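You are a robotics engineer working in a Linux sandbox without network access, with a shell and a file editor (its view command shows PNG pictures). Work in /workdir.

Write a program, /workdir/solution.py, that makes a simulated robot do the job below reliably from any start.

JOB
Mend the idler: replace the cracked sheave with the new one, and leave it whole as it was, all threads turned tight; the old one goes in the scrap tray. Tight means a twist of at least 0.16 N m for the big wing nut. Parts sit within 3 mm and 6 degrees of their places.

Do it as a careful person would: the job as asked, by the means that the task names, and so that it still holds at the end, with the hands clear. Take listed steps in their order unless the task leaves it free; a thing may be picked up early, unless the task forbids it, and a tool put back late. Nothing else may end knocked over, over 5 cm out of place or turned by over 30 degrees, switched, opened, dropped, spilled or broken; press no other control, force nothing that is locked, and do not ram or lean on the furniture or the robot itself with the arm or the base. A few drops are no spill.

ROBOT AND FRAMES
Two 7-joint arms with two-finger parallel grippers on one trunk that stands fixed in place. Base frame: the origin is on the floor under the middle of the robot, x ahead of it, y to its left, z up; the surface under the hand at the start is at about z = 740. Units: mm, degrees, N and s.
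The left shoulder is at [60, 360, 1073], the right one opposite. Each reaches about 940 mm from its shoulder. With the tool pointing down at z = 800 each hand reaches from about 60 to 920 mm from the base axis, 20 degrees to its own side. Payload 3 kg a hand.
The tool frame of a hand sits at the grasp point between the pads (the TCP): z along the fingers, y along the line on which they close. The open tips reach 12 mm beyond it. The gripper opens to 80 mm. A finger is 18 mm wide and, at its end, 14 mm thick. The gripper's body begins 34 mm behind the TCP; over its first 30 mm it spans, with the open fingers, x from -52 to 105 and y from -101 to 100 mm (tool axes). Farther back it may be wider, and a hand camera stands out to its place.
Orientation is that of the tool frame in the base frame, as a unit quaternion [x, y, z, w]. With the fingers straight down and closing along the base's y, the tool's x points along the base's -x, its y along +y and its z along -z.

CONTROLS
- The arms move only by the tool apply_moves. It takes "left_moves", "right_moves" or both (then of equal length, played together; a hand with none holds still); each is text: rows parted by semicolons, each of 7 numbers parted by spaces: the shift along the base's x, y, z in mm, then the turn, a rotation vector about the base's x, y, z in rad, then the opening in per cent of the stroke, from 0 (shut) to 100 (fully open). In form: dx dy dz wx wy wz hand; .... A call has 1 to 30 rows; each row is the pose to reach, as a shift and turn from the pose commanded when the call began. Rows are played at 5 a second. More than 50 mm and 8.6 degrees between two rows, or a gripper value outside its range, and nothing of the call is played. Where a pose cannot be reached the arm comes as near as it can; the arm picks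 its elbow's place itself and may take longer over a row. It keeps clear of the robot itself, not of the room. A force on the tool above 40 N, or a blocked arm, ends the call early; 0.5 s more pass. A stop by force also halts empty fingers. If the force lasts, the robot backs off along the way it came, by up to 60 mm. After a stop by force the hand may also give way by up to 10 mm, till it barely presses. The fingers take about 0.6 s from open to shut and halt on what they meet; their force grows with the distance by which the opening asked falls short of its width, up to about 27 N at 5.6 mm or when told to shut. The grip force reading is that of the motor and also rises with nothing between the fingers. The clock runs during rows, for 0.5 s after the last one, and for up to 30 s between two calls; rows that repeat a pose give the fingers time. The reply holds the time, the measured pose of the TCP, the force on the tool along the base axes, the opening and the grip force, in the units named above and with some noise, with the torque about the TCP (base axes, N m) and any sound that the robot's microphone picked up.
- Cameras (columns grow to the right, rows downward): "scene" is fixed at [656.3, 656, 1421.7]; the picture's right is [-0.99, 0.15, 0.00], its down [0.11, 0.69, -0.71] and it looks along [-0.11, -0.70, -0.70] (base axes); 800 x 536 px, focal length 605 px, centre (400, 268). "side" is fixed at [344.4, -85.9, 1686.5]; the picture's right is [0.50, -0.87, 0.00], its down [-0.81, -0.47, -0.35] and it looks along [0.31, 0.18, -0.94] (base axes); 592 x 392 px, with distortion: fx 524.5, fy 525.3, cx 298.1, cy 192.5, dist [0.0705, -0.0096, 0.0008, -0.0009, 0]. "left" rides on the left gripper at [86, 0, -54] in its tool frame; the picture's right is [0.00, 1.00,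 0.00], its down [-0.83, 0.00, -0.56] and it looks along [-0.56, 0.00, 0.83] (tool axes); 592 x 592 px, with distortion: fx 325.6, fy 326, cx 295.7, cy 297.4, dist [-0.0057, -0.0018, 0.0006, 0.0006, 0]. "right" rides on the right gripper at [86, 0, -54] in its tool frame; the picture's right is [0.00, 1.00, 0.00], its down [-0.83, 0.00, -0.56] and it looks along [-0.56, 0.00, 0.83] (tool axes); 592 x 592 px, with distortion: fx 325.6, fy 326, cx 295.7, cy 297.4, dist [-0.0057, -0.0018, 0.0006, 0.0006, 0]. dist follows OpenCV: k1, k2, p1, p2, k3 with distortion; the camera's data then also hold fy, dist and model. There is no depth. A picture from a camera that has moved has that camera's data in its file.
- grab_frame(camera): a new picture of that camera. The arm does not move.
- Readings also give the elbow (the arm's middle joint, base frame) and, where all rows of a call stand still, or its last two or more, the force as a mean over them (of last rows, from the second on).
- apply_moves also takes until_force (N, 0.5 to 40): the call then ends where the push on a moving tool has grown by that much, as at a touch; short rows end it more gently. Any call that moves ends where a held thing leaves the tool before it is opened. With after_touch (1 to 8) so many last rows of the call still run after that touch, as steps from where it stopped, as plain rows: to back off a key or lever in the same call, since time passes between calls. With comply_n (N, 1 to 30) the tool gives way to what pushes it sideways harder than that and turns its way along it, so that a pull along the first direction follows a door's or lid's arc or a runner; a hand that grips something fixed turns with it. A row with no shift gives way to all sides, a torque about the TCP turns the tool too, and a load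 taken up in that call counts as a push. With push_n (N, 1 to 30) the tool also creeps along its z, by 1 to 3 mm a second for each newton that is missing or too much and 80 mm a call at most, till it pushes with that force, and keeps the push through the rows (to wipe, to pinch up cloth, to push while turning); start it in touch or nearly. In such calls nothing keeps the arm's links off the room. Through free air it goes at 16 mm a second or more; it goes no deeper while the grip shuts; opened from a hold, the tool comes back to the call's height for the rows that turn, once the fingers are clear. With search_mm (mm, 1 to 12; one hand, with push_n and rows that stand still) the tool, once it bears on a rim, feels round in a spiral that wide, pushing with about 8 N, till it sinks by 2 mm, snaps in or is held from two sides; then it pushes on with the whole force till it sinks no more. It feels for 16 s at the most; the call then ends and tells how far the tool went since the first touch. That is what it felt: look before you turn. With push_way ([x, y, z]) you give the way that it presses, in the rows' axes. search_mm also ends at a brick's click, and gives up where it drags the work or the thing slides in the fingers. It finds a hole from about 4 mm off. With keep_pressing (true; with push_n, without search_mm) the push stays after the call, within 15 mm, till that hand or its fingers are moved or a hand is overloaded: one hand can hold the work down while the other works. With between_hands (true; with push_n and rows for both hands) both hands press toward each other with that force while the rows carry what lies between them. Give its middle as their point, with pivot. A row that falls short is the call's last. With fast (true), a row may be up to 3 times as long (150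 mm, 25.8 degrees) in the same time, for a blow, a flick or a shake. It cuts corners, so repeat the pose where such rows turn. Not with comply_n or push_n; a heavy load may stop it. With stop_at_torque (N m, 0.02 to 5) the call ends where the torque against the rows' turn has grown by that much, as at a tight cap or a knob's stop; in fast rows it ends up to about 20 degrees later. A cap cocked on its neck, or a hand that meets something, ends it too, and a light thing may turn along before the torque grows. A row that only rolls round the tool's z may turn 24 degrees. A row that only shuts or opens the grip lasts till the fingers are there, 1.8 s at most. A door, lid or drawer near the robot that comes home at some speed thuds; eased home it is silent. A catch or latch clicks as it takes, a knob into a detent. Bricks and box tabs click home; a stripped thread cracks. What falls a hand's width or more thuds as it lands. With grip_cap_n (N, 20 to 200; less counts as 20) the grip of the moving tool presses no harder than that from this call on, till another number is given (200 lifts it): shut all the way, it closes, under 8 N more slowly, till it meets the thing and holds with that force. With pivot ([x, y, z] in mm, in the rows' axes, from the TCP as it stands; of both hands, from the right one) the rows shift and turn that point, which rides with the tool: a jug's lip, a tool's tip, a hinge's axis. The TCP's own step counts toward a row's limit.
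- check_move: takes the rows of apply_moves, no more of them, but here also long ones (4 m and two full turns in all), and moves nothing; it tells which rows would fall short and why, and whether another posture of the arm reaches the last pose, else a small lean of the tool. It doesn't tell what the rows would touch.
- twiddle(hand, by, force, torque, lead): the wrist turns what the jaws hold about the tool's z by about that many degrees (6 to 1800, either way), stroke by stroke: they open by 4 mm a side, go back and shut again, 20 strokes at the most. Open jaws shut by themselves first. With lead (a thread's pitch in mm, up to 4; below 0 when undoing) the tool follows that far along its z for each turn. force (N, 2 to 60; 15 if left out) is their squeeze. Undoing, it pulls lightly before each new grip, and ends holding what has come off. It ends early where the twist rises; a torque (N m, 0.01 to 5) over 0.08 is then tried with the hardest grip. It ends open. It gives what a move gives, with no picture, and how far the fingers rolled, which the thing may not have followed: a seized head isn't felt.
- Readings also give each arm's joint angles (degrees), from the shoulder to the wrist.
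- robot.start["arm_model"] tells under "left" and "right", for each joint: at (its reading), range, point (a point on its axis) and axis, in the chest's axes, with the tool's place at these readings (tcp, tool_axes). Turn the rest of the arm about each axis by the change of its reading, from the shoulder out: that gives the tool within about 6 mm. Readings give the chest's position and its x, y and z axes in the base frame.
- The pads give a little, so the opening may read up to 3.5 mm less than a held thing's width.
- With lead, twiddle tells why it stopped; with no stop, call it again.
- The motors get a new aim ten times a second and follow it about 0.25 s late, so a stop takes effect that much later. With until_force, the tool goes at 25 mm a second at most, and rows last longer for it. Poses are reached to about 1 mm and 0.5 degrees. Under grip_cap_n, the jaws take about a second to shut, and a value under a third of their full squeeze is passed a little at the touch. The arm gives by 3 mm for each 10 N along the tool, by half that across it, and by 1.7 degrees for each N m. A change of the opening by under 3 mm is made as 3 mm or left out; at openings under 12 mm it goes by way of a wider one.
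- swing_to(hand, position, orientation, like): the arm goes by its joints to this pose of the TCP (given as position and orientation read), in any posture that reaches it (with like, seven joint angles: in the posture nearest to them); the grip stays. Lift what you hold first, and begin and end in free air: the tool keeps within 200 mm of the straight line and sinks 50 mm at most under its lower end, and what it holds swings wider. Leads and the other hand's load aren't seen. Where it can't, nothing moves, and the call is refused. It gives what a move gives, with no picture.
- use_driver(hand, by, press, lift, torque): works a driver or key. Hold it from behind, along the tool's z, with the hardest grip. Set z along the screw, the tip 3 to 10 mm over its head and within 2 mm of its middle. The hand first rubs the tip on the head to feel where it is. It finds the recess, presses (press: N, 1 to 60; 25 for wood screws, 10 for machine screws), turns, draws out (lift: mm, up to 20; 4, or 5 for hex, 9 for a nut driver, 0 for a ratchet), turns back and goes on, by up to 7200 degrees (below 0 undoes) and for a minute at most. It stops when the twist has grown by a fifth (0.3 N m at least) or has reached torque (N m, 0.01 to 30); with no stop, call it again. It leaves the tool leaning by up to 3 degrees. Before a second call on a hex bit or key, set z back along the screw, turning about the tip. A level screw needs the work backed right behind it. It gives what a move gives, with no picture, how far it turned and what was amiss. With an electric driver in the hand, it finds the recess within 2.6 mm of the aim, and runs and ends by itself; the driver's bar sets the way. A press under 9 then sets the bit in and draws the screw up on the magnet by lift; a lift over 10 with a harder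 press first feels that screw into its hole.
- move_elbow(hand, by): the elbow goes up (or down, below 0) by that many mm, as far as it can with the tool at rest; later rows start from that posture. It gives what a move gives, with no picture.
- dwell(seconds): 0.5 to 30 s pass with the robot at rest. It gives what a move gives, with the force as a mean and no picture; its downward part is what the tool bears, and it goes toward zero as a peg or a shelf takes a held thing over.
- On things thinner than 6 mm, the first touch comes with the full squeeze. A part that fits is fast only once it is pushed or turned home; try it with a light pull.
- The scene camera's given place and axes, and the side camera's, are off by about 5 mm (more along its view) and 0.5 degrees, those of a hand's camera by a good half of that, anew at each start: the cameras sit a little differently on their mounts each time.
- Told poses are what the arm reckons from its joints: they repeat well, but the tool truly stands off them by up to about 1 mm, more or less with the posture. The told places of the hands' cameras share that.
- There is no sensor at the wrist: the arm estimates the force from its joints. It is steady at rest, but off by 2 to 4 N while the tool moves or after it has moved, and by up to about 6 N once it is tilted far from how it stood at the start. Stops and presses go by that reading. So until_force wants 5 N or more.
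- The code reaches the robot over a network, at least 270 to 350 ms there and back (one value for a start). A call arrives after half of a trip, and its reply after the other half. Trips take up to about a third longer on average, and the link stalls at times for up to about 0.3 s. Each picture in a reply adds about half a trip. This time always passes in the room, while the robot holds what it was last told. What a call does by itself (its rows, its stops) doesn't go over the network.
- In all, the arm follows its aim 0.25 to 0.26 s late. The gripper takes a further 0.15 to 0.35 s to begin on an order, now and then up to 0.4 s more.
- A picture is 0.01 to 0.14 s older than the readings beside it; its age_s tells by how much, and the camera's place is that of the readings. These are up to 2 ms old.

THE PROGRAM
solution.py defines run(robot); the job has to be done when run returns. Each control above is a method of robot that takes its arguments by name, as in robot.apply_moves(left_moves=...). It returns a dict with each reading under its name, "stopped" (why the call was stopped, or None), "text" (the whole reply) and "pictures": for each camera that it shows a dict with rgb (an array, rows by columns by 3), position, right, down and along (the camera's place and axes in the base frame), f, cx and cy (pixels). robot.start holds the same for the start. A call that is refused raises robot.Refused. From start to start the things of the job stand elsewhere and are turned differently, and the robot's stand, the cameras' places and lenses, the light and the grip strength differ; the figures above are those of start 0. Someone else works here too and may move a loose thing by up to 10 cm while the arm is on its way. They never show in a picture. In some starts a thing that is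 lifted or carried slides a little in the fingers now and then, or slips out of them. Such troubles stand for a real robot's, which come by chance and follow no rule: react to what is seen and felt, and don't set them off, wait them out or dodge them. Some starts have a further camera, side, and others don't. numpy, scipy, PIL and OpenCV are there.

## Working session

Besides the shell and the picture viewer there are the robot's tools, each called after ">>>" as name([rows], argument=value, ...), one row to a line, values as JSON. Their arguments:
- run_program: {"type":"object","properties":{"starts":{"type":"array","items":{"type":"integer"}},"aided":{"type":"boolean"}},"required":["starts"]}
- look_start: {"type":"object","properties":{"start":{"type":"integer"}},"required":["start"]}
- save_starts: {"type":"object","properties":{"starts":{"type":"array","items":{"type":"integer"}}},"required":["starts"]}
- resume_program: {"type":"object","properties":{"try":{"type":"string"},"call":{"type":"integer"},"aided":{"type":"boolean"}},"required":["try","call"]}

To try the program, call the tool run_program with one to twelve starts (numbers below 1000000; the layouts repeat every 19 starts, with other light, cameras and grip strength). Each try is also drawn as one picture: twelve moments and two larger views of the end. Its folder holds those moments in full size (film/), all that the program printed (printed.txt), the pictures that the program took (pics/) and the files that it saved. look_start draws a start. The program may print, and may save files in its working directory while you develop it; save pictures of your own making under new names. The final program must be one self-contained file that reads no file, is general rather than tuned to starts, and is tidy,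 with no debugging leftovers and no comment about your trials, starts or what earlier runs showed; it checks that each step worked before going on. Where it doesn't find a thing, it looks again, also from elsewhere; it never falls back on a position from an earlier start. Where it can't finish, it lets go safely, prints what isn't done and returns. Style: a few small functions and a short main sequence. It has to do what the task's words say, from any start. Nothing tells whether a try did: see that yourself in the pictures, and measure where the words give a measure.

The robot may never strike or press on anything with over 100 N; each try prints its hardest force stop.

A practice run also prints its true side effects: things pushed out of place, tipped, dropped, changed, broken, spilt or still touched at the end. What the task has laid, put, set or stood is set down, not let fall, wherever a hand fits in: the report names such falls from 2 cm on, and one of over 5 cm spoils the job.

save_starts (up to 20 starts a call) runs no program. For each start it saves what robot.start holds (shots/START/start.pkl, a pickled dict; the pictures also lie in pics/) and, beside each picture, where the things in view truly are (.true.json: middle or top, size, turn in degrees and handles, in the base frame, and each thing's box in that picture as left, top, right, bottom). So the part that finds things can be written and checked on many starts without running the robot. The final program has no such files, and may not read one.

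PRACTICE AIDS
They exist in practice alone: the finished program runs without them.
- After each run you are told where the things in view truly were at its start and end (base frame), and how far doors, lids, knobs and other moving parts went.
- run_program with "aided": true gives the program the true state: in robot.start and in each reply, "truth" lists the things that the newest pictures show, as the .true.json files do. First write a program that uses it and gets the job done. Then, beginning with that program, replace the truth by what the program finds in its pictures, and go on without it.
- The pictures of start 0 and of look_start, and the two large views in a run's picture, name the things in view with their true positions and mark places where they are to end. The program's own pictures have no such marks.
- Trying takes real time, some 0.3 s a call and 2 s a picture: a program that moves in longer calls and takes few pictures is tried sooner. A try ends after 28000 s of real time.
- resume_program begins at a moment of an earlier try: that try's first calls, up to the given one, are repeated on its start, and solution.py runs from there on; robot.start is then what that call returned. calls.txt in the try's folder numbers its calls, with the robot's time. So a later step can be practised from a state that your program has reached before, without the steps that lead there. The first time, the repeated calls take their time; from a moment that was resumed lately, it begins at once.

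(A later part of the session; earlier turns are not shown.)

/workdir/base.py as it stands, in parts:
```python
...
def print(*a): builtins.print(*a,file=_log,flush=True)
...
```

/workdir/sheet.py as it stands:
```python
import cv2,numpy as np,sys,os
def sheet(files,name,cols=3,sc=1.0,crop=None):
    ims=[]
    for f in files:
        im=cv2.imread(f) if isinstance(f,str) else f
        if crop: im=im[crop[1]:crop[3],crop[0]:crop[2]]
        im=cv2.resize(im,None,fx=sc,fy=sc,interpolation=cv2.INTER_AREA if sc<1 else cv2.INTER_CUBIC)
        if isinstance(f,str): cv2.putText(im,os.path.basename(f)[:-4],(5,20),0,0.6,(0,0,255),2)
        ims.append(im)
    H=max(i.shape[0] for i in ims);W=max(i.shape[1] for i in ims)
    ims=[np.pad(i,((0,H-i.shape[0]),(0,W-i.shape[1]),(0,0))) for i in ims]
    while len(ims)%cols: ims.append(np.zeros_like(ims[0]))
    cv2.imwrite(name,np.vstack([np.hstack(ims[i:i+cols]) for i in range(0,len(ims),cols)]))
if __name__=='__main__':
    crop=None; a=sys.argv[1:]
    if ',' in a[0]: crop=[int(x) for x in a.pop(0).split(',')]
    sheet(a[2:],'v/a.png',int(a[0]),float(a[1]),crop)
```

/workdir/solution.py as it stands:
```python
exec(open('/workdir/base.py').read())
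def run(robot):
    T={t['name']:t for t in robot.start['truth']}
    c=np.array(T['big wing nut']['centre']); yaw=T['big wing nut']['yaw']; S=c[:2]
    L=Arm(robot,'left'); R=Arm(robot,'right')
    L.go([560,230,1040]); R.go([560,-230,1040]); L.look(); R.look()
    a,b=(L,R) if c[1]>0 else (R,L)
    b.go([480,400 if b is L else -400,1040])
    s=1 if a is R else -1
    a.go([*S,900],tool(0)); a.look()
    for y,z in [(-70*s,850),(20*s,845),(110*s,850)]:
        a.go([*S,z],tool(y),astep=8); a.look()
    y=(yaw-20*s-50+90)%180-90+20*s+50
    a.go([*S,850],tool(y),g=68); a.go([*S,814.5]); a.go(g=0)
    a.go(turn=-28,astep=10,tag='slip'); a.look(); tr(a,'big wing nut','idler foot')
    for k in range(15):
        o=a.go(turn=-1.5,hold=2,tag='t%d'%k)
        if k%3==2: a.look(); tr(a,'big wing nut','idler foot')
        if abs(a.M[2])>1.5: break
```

```bash
cd /workdir; cat shots/0/pics/000_left.json; echo; cat shots/0/pics/000_scene.true.json; echo; cat runs/010_start2/log.txt | head -60; cat runs/010_start2/calls.txt | cut -c1-200 | head -40
```

```text
{"position": [484.5, 254.4, 1140.7], "right": [-0.0006, 1.0, -0.0001], "down": [0.8271, 0.0005, 0.5621], "along": [0.5621, 0.0002, -0.8271], "f": 325.6, "cx": 295.7, "cy": 297.4, "fy": 326.0, "dist": [-0.0057, -0.0018, 0.0006, 0.0006, 0], "model": "radial", "age_s": 0.048}
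{"time_s": 0.0, "things": [{"name": "idler foot", "centre": [635.0, -3.0, 778.0], "size": [150.0, 80.0, 76.0], "yaw": -30.0, "tilt": 0, "foot_top_z": [740.0, 816.0], "box": [292, 252, 401, 318]}, {"name": "sheave", "centre": [719.0, -180.0, 759.0], "size": [54.0, 53.0, 18.0], "yaw": 37.0, "tilt": 0, "foot_top_z": [750.0, 768.0], "box": [272, 199, 305, 226]}, {"name": "idler spacer", "centre": [616.0, 8.0, 787.0], "size": [22.0, 22.0, 10.0], "yaw": -30.0, "tilt": 0, "foot_top_z": [782.0, 792.0]}, {"name": "yellow cable guard", "centre": [637.0, -5.0, 796.0], "size": [82.0, 30.0, 8.0], "yaw": -30.0, "tilt": 1, "foot_top_z": [791.0, 800.0], "box": [314, 247, 373, 277]}, {"name": "big wing nut", "centre": [616.0, 8.0, 811.0], "size": [45.0, 18.0, 22.0], "yaw": -30.0, "tilt": 0, "foot_top_z": [800.0, 822.0], "box": [344, 249, 373, 268]}, {"name": "cracked sheave", "centre": [616.0, 8.0, 773.0], "size": [54.0, 53.0, 18.0], "yaw": -30.0, "tilt": 0, "foot_top_z": [764.0, 782.0], "box": [341, 265, 378, 294]}, {"name": "scrap tray", "top": [650.0, 255.0, 744.0], "size": [124.0, 104.0], "yaw": -90.0}, {"name": "sheave board", "centre": [708.0, -218.0, 748.0], "size": [100.0, 100.0, 16.0], "yaw": -69.0, "tilt": 0, "foot_top_z": [740.0, 756.0], "box": [259, 180, 333, 231]}, {"name": "scrap tray", "centre": [650.0, 255.0, 755.0], "size": [130.0, 110.0, 30.0], "yaw": -90.0, "tilt": 0, "foot_top_z": [740.0, 770.0], "box": [306, 377, 405, 490]}, {"name": "idler leaflet", "centre": [865.0, 36.0, 885.0], "size": [420.0, 136.0, 290.0], "yaw": -88.0, "tilt": 0, "foot_top_z": [740.0, 1030.0], "box": [70, 73, 241, 463]}]}
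 t 1.8 [ 560.4  229.8 1040.1] yaw -0.0 w 80.0 gf 0.1 F [-1.5 -0.9  1. ] M [ 0.07 -0.21  0.17] J [5.1, -3.2, 9.4, 127.1, 0.6, 56.2, 14.2] []
 t 3.7 [ 559.7 -229.8 1039.8] yaw 0.1 w 80.0 gf 0.0 F [0.2 0.  0.6] M [-0.06 -0.1   0.04] J [11.3, -3.4, 3.2, 127.5, 0.3, 55.8, 14.3] []
 t 7.0 [ 479.7 -399.9 1039.7] yaw 0.1 w 80.0 gf 0.0 F [0.1 0.1 0.9] M [-0.01 -0.06  0.04] J [2.4, -19.9, -7.7, 144.5, -3.0, 55.1, -3.2] []
 t 9.2 [718.9 149.9 900.1] yaw -0.0 w 80.0 gf 0.1 F [-0.8 -0.4  0.8] M [ 0.03 -0.03  0.23] J [10.4, 36.2, 8.7, 92.5, -6.5, 52.0, 21.5] []
 t 12.5 [719.6 150.2 850.2] yaw 70.3 w 80.0 gf 0.0 F [-1.4  0.   0.5] M [ 0.11 -0.15  0.11] J [21.3, 40.5, -4.3, 92.9, 4.3, 46.7, 85.4] []
 t 16.4 [718.8 149.6 845.1] yaw -20.2 w 80.0 gf 0.2 F [ 0.2 -1.   0.5] M [ 0.09  0.05 -0.09] J [7.7, 41.5, 11.7, 92.8, -10.8, 46.7, 3.8] []
 t 20.2 [719.1 150.2 849.6] yaw -110.2 w 80.0 gf 0.1 F [-0.9  0.4  1. ] M [-0.05 -0.17  0.19] J [-5.3, 44.6, 27.6, 91.8, -25.0, 50.1, -78.3] []
 t 23.3 [719.1 150.3 849.8] yaw -46.8 w 54.1 gf 0.1 F [ 2.  -0.1  1. ] M [0.13 0.3  0.05] J [2.9, 42.0, 17.4, 92.4, -15.4, 48.1, -20.3] []
 t 24.6 [719.1 150.2 815. ] yaw -47.1 w 54.1 gf 0.1 F [ 0.9 -0.4  1.3] M [0.12 0.05 0.04] J [3.6, 45.6, 16.5, 91.8, -16.4, 45.2, -20.1] []
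 t 26.1 [719.2 150.4 814.3] yaw -47.1 w 17.3 gf 26.1 F [1.6 0.3 1.3] M [0.06 0.18 0.08] J [3.6, 45.6, 16.4, 91.8, -16.4, 45.1, -20.0] []
slip t 27.5 [719.2 150.3 814.4] yaw -75.2 w 17.3 gf 26.1 F [ 0.9 -0.8 -0.2] M [ 0.16 -0.01  0.08] J [-0.3, 46.7, 21.2, 91.5, -21.7, 46.0, -45.1] []
   truth big wing nut ([719.0, 150.0, 811.0], -47.0, 0, [800.0, 822.0])
   truth idler foot ([734.0, 134.0, 778.0], -47.0, 0, [740.0, 816.0])
t0 t 29.7 [719.2 150.2 814.4] yaw -76.2 w 17.3 gf 26.3 F [-0.8 -0.1 -0.3] M [ 0.13 -0.02  0.23] J [-0.4, 46.7, 21.3, 91.5, -21.9, 46.1, -46.1] []
t1 t 31.2 [719.2 150.2 814.4] yaw -77.7 w 17.3 gf 25.8 F [ 0.7 -0.3  0.7] M [0.11 0.06 0.13] J [-0.6, 46.8, 21.6, 91.4, -22.1, 46.1, -47.3] []
t2 t 32.7 [719.3 150.2 814.4] yaw -79.3 w 17.0 gf 26.4 F [-0.2  1.2  1.4] M [ 0.09 -0.02  0.12] J [-0.8, 46.8, 21.8, 91.5, -22.5, 46.2, -48.8] []
   truth big wing nut ([719.0, 150.0, 811.0], -47.0, 0, [800.0, 822.0])
   truth idler foot ([734.0, 134.0, 778.0], -47.0, 0, [740.0, 816.0])
t3 t 34.8 [719.2 150.3 814.4] yaw -80.8 w 17.0 gf 26.0 F [-0.2  0.9  1.3] M [-0.07  0.22  0.21] J [-1.0, 46.9, 22.1, 91.5, -22.7, 46.2, -50.1] []
t4 t 36.4 [719.2 150.3 814.4] yaw -82.0 w 17.0 gf 26.0 F [ 0.9 -0.5  0. ] M [0.09 0.42 0.33] J [-1.2, 46.9, 22.3, 91.4, -22.9, 46.3, -51.2] []
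t5 t 37.9 [719.2 150.4 814.4] yaw -83.2 w 17.3 gf 25.9 F [ 0.2 -1.2 -0.4] M [0.03 0.25 0.51] J [-1.4, 47.0, 22.5, 91.4, -23.1, 46.3, -52.4] []
   truth big wing nut ([719.0, 150.0, 811.0], -47.0, 0, [800.0, 822.0])
   truth idler foot ([734.0, 134.0, 778.0], -47.0, 0, [740.0, 816.0])
t6 t 39.9 [719.2 150.5 814.4] yaw -84.1 w 17.6 gf 25.7 F [ 1.1 -1.   0.3] M [-0.01  0.24  0.84] J [-1.7, 47.1, 22.9, 91.3, -23.0, 46.5, -53.4] []
t7 t 41.6 [719.3 150.4 814.4] yaw -85.7 w 17.6 gf 25.8 F [2.8 0.  0.6] M [-0.12  0.2   0.72] J [-1.9, 47.2, 23.1, 91.4, -23.4, 46.4, -54.8] []
t8 t 43.0 [719.4 150.5 814.4] yaw -87.0 w 17.6 gf 26.2 F [-0.5 -1.   0.7] M [ 0.02 -0.2   0.78] J [-2.2, 47.3, 23.4, 91.2, -23.4, 46.6, -56.2] []
   truth big wing nut ([719.0, 150.0, 811.0], -50.0, 0, [800.0, 822.0])
   truth idler foot ([733.0, 133.0, 778.0], -50.0, 0, [740.0, 816.0])
t9 t 45.2 [719.1 150.2 814.4] yaw -88.5 w 17.6 gf 26.4 F [-0.1  0.2  0.7] M [-0.01  0.02  0.88] J [-2.4, 47.3, 23.7, 91.3, -23.7, 46.6, -57.6] []
t10 t 46.7 [719.3 150.2 814.4] yaw -90.3 w 17.6 gf 25.9 F [-0.4  0.6  1.6] M [-0.07  0.    1.02] J [-2.5, 47.4, 23.9, 91.3, -24.1, 46.6, -59.0] []
t11 t 48.2 [719.4 150.3 814.5] yaw -91.5 w 17.6 gf 26.1 F [-0.5  1.2  1.1] M [-0.01 -0.04  0.95] J [-2.8, 47.5, 24.2, 91.2, -24.2, 46.8, -60.2] []
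   truth big wing nut ([719.0, 150.0, 811.0], -54.0, 0, [800.0, 822.0])
   truth idler foot ([732.0, 132.0, 778.0], -54.0, 0, [740.0, 816.0])
t12 t 50.3 [719.3 150.1 814.5] yaw -93.6 w 17.6 gf 25.4 F [1.1 0.7 1.7] M [-0.03  0.24  0.82] J [-3.0, 47.6, 24.4, 91.2, -24.7, 46.8, -61.9] []
t13 t 51.9 [719.5 150.1 814.5] yaw -94.6 w 17.6 gf 25.5 F [-0.3  1.1  1.7] M [-0.15  0.13  1.14] J [-3.2, 47.7, 24.7, 91.1, -24.7, 47.0, -63.1] []
t14 t 53.3 [719.5 150.  814.5] yaw -96.3 w 17.6 gf 26.0 F [ 4.1  0.3 -0.7] M [ 0.1  -0.02  0.75] J [-3.4, 47.7, 24.9, 91.1, -25.1, 47.0, -64.5] []
   truth big wing nut ([719.0, 150.0, 811.0], -59.0, 0, [800.0, 822.0])
   truth idler foot ([731.0, 131.0, 778.0], -59.0, 0, [740.0, 816.0])
1 1.8 s apply_moves
2 3.7 s apply_moves
3 4.1 s grab_frame
4 4.7 s grab_frame
5 7.0 s apply_moves
6 9.2 s apply_moves
7 9.6 s grab_frame
8 12.5 s apply_moves
9 12.9 s grab_frame
10 16.4 s apply_moves
11 16.8 s grab_frame
12 20.2 s apply_moves
13 20.6 s grab_frame
14 23.3 s apply_moves
15 24.6 s apply_moves
16 26.1 s apply_moves
17 27.5 s apply_moves
18 28.0 s grab_frame
19 29.7 s apply_moves
20 31.2 s apply_moves
21 32.7 s apply_moves
22 33.1 s grab_frame
23 34.8 s apply_moves
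24 36.4 s apply_moves
25 37.9 s apply_moves
26 38.3 s grab_frame
27 39.9 s apply_moves
28 41.6 s apply_moves
29 43.0 s apply_moves
30 43.5 s grab_frame
31 45.2 s apply_moves
32 46.7 s apply_moves
33 48.2 s apply_moves
34 48.6 s grab_frame
35 50.3 s apply_moves
36 51.9 s apply_moves
37 53.3 s apply_moves
38 53.7 s grab_frame
```

```bash
cd /workdir; python3 sheet.py 3 1.0 runs/010_start2/pics/{003_left,004_right,008_left,011_left,013_left,016_left}.png
```

```text
(no output)
```

View /workdir/v/a.png

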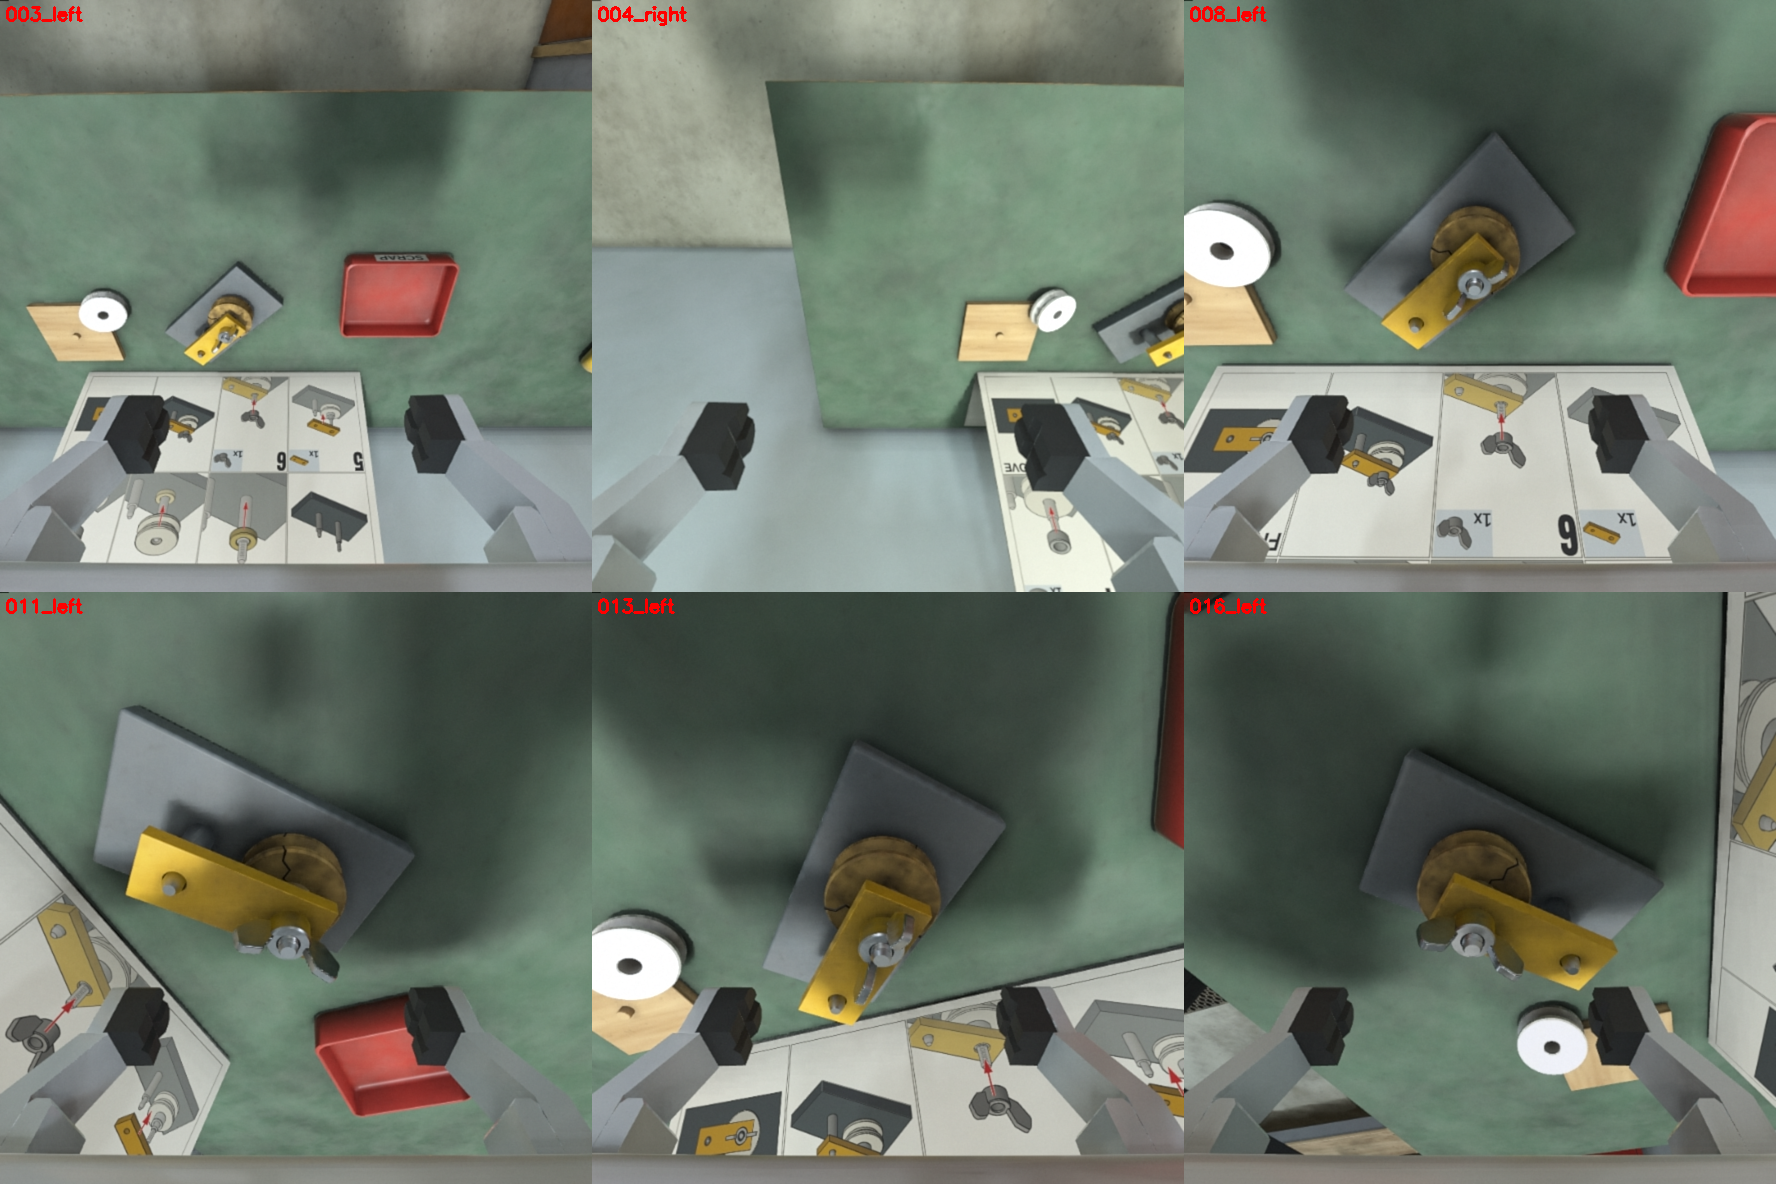

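```bash
cd /workdir; python3 sheet.py 80,100,430,410 2 2.6 runs/010_start2/pics/011_left.png runs/010_start7/pics/011*.png runs/010_start12/pics/013*.png runs/010_start16/pics/011*.png; ls runs/005_start0/pics/*.png runs/006_start0/pics/*.png | xargs -n1 basename | tr '\n' ' '
```

```text
077_right.png 082_right.png 085_right.png 089_right.png 091_right.png 093_right.png 097_right.png 101_right.png 105_right.png 108_right.png 110_right.png 113_right.png 116_right.png 120_right.png 124_right.png 127_right.png 132_right.png 134_right.png 136_right.png 138_right.png 142_right.png 147_right.png 149_right.png 154_right.png 156_right.png 159_right.png 163_right.png 166_right.png 169_right.png 171_right.png 176_right.png 178_right.png 181_right.png 185_right.png 188_right.png 190_right.png 194_right.png 197_right.png 200_right.png 203_right.png 206_right.png 210_right.png 212_right.png 216_right.png 219_right.png 222_right.png 
```

View /workdir/v/a.png

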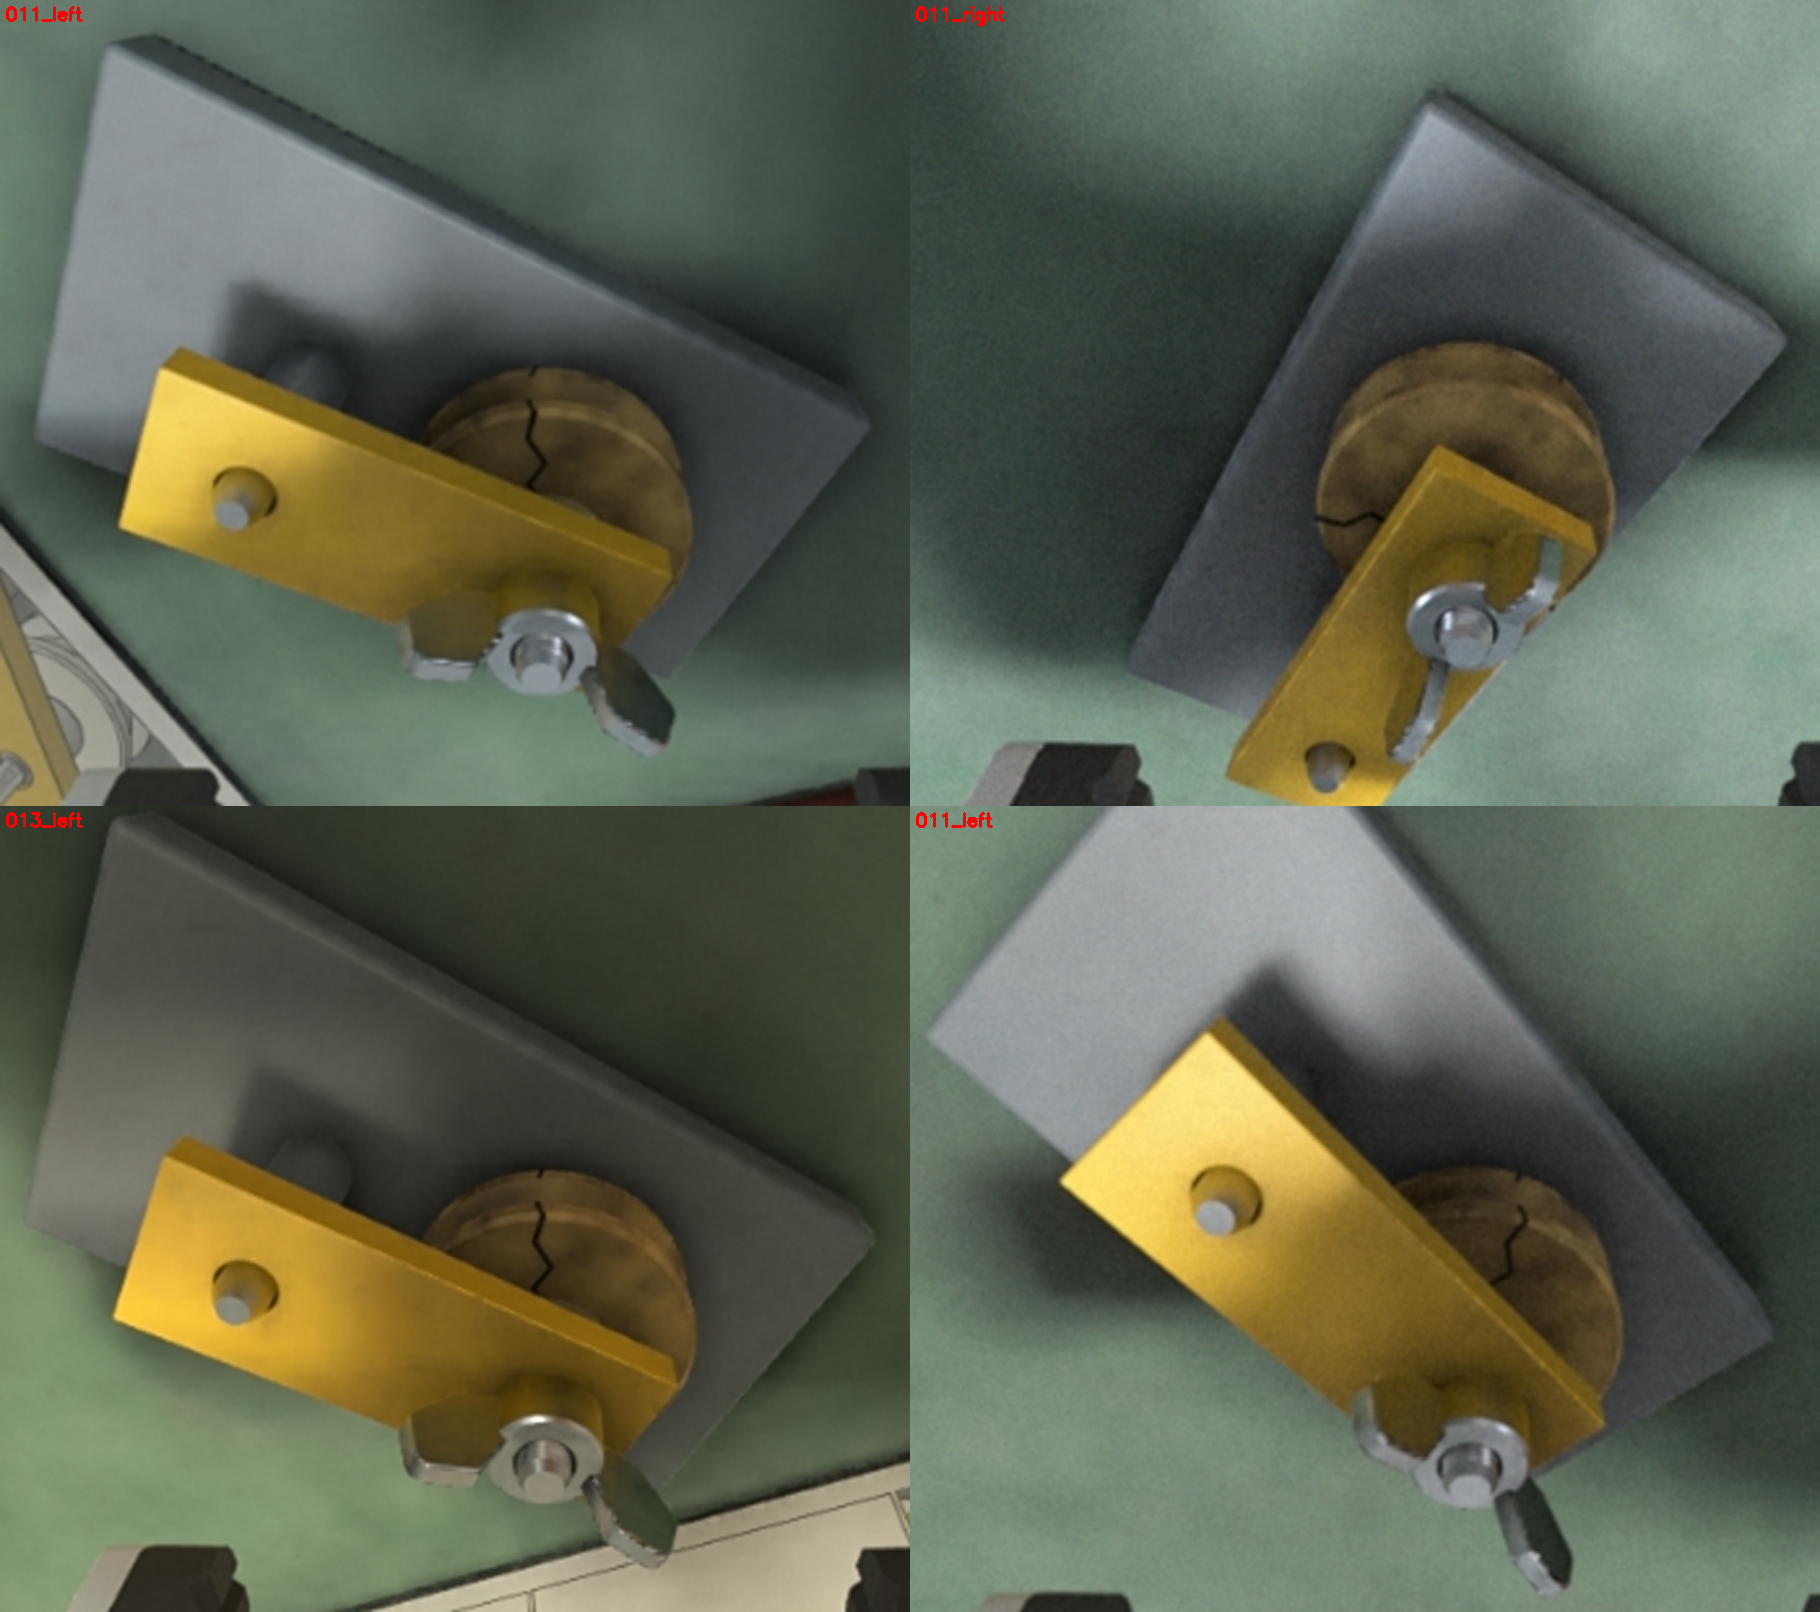

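```bash
cd /workdir; python3 sheet.py 150,170,450,500 5 1.25 runs/005_start0/pics/{077,082,085,089,091,093,097,101,105,108,110,113,116,120,124,127,132,134,136,138}_right.png; cp v/a.png v/b.png;  python3 sheet.py 150,170,450,500 5 1.25 runs/006_start0/pics/{147,149,154,156,159,163,169,171,176,178,181,188,194,197,200,203,210,212,216,219}_right.png
```

```text
(no output)
```

View /workdir/v/b.png

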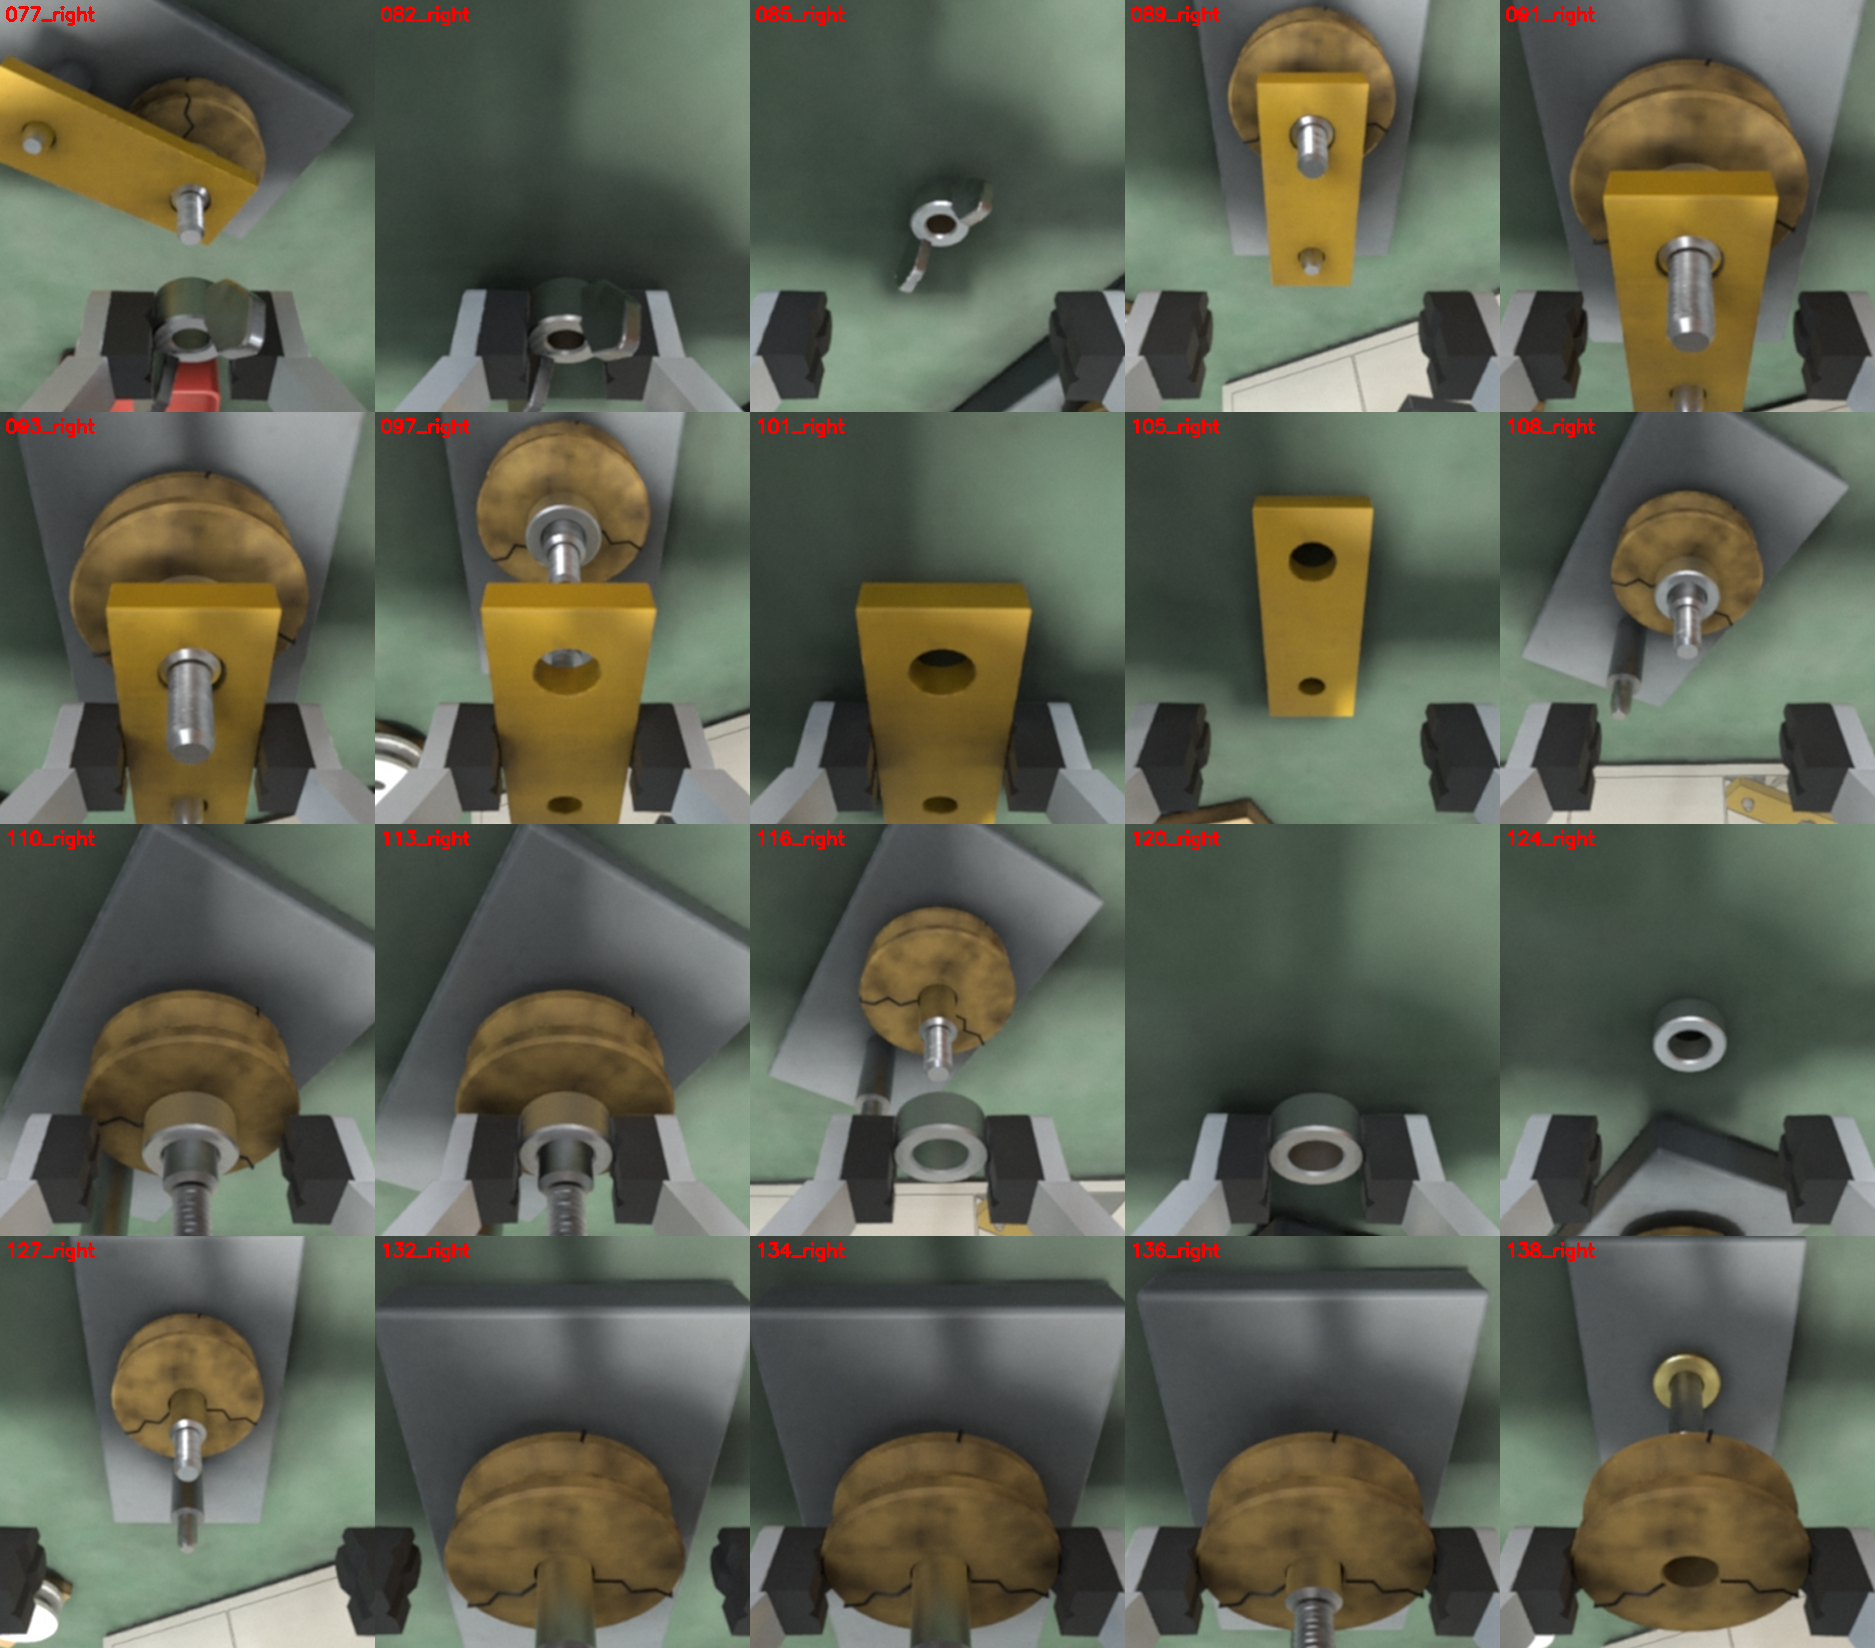

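View /workdir/v/a.png

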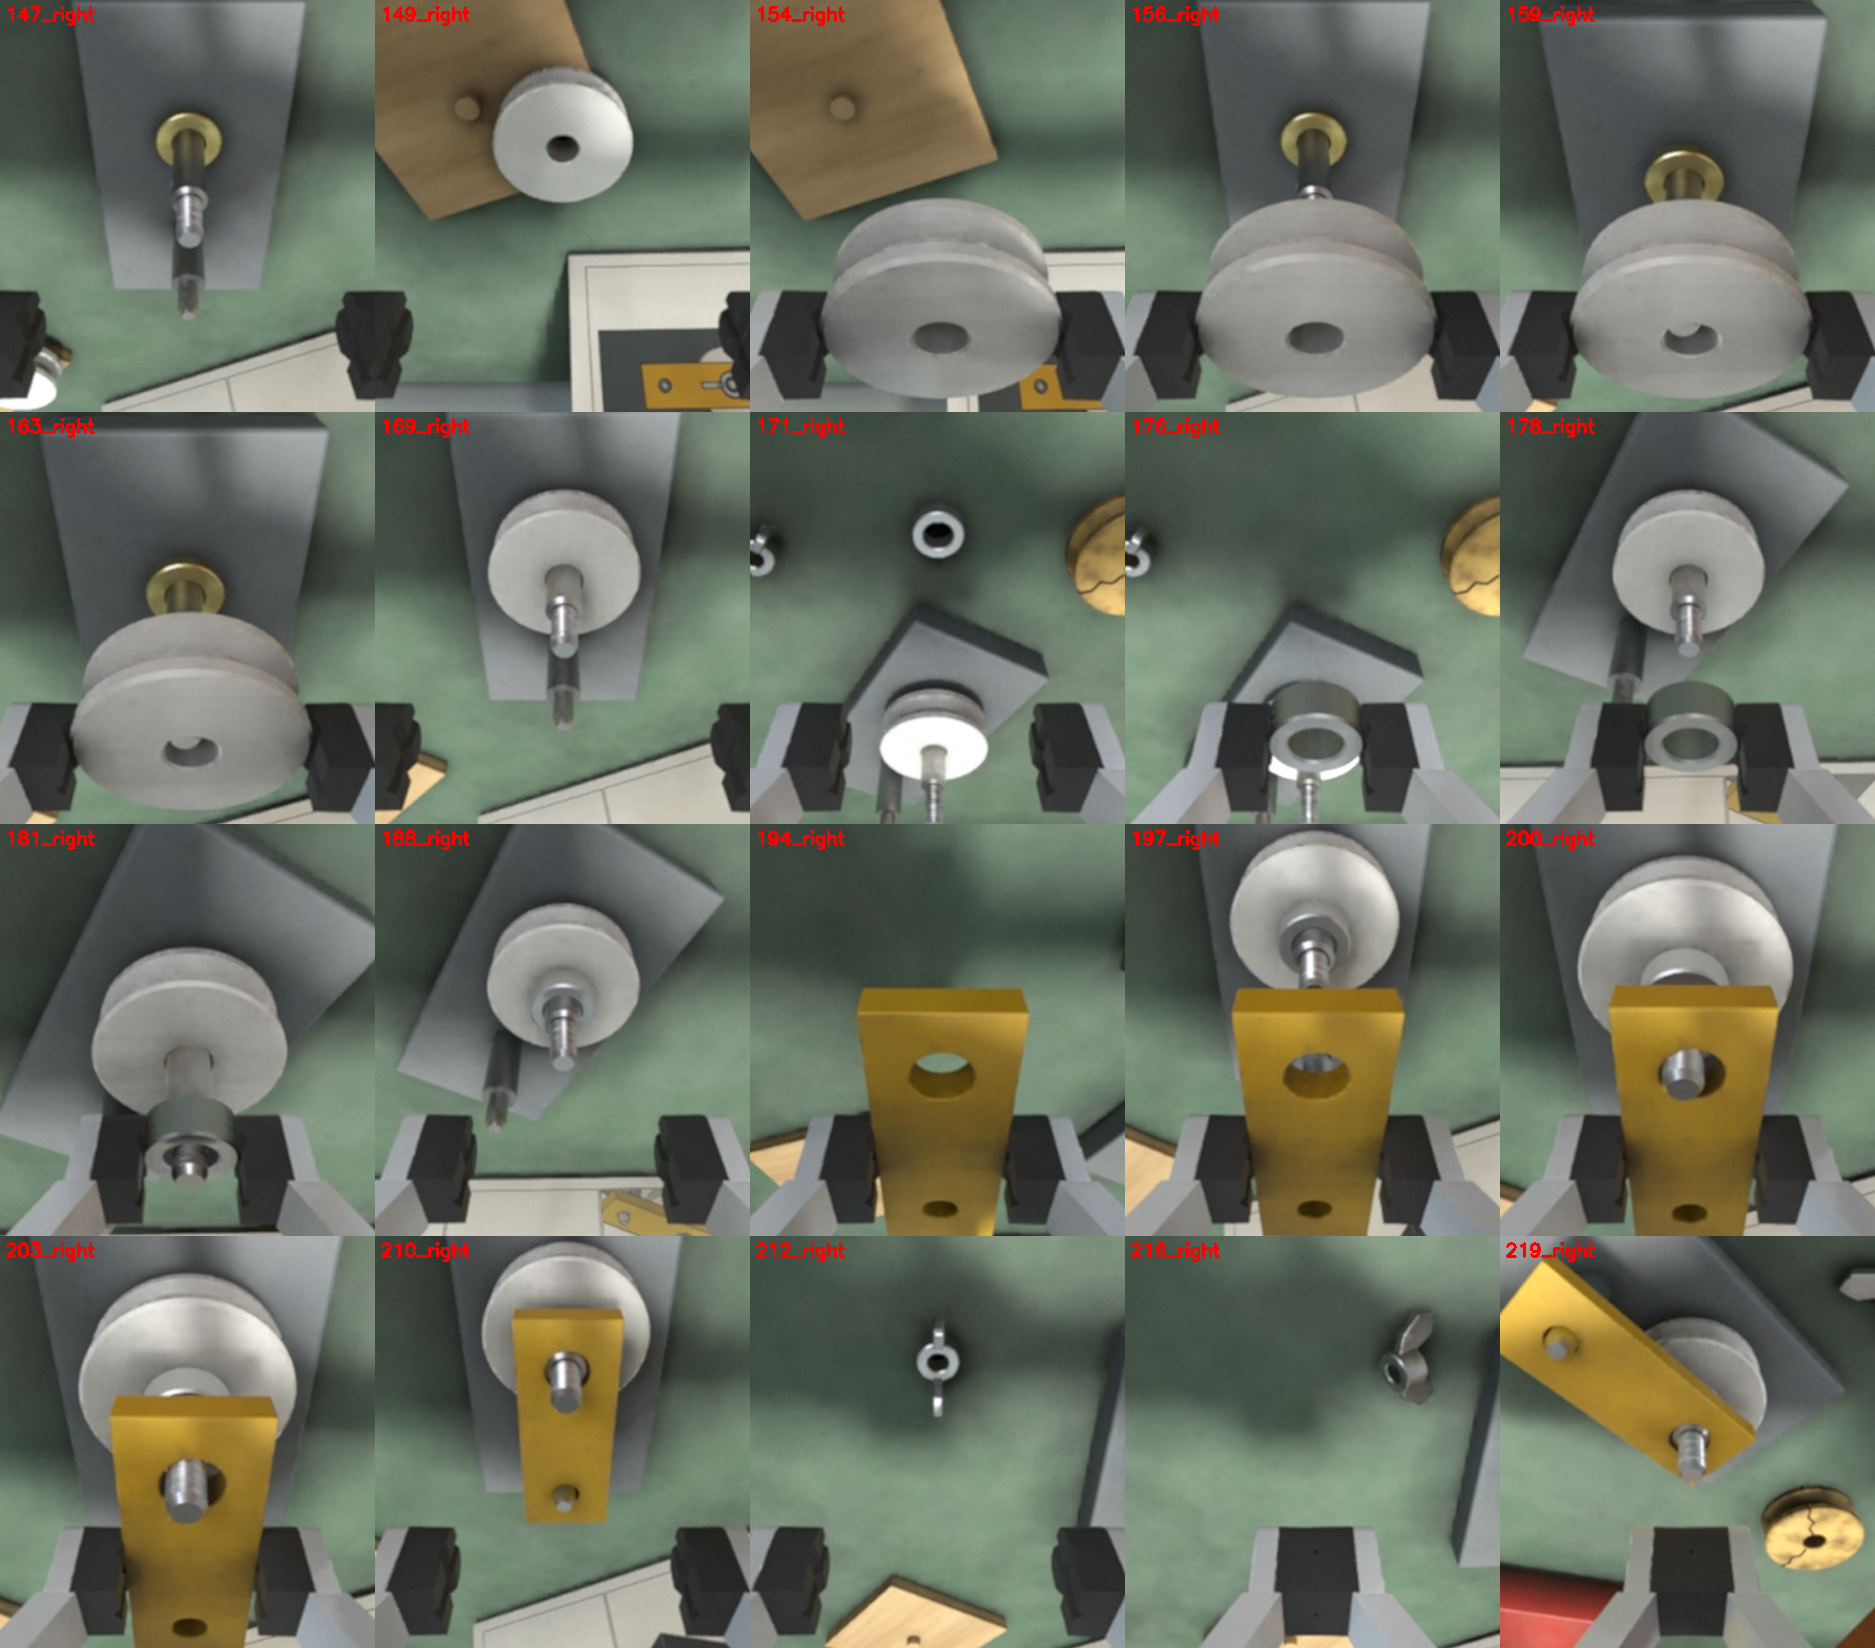

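```bash
cd /workdir; for r in 006 007 008; do echo == $r; ls runs/${r}_start0; cat runs/${r}_start0/printed.txt runs/${r}_start0/log.txt 2>/dev/null | grep -n -B3 -A3 "left the tool" | cut -c1-260; done; sed -n 1,40p runs/007_start0/solution.py | tail -25; ls runs/010_start2/film
```

```text
== 006
calls.txt
film
film.png
pics
printed.txt
solution.py
58- t 259.3 [519.5 -70.  850.4] yaw -34.0 w 55.3 gf 0.1 F [-1.1  1.5  1. ] M [-0.19 -0.18 -0.04] J [34.7, 19.9, -2.3, 128.7, 1.6, 31.4, 65.2] []
59- t 261.4 [520.1 -70.2 754.1] yaw -34.0 w 55.3 gf 0.1 F [-1.4  1.3 -0.8] M [-0.09 -0.05 -0.07] J [34.1, 33.4, -1.6, 125.8, 2.5, 20.8, 64.4] []
60- t 263.3 [520.1 -70.3 754.2] yaw -34.0 w 17.3 gf 27.1 F [-1.4  1.5 -1. ] M [-0.1  -0.05 -0.08] J [34.0, 33.4, -1.6, 125.8, 2.5, 20.8, 64.4] []
61: t 264.6 [519.1 -70.5 850.3] yaw -34.0 w 0.0 gf 21.0 F [-1.   1.9 -2.6] M [-0.19  0.01 -0.19] J [34.8, 19.8, -2.5, 128.9, 1.6, 31.3, 65.1] ['stopped in row 3 (right hand): the held thing left the tool; the commanded pose is now the measured one']
62-   truth big wing nut ([545.0, -37.0, 748.0], -25.0, 122, [734.0, 761.0])
63- t 269.5 [615.8   8.4 849.9] yaw 105.2 w 0.0 gf 20.3 F [-1.3  1.5 -0.7] M [-0.19 -0.1  -0.12] J [14.3, 38.9, 21.6, 99.3, -19.4, 45.5, -59.8] []
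64- t 271.0 [616.2   7.9 833.3] yaw 104.9 w 0.0 gf 20.7 F [-2.3  1.   0.9] M [-0.25 -0.21 -0.05] J [14.8, 40.6, 20.9, 99.1, -20.1, 44.0, -59.1] []
== 007
calls.txt
film
film.png
pics
printed.txt
solution.py
== 008
calls.txt
film
film.png
pics
printed.txt
solution.py
exec(open('/workdir/base.py').read())
def run(robot):
    a=Arm(robot,'right'); a.p=np.array([520,-70,850.]); a.R=tool(-34); a.g=68
    S=np.array([616,8.])
    a.go([520,-70,754],hold=1); a.go(g=0); a.look()
    o=a.go([520,-70,850],step=8); a.look(); tr(a,'big wing nut')
    if o['stopped']: return
    a.go([*S,850],tool(105)); a.look()
    a.go([*S,833]); a.go([*S,815],until_force=6,step=5,tag='nut on'); a.look(); tr(a,'big wing nut')
    z=a.mp[2]
    a.go([*S,z-1.5],turn=-180,astep=22.5,tag='first'); a.look(); tr(a,'big wing nut')
    a.go(a.p+[0,0,3.5],hold=1,tag='pull'); a.go(a.p-[0,0,2.5])
    for k in range(10):
        o=stroke(a,-1,-0.625,stop_at_torque=0.25)
        if k%3==0 or o['stopped']: a.look(); tr(a,'big wing nut')
        if o['stopped']: break
00_0s.png
01_7s.png
02_12s.png
03_20s.png
04_26s.png
05_31s.png
06_31s.png
07_36s.png
08_42s.png
09_47s.png
10_52s.png
11_54s.png
```

```bash
cd /workdir; python3 - <<'E'
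import glob
from sheet import sheet
f=sorted(glob.glob('runs/010_start2/film/*'))
import cv2
print([(x,cv2.imread(x).shape) for x in f[:3]])
g=sorted(glob.glob('runs/005_start0/film/*'))
sheet([f[3],f[5],f[8],g[5]],'v/a.png',2,1.2)
E
```

```text
[('runs/010_start2/film/00_0s.png', (400, 640, 3)), ('runs/010_start2/film/01_7s.png', (400, 640, 3)), ('runs/010_start2/film/02_12s.png', (400, 640, 3))]
```

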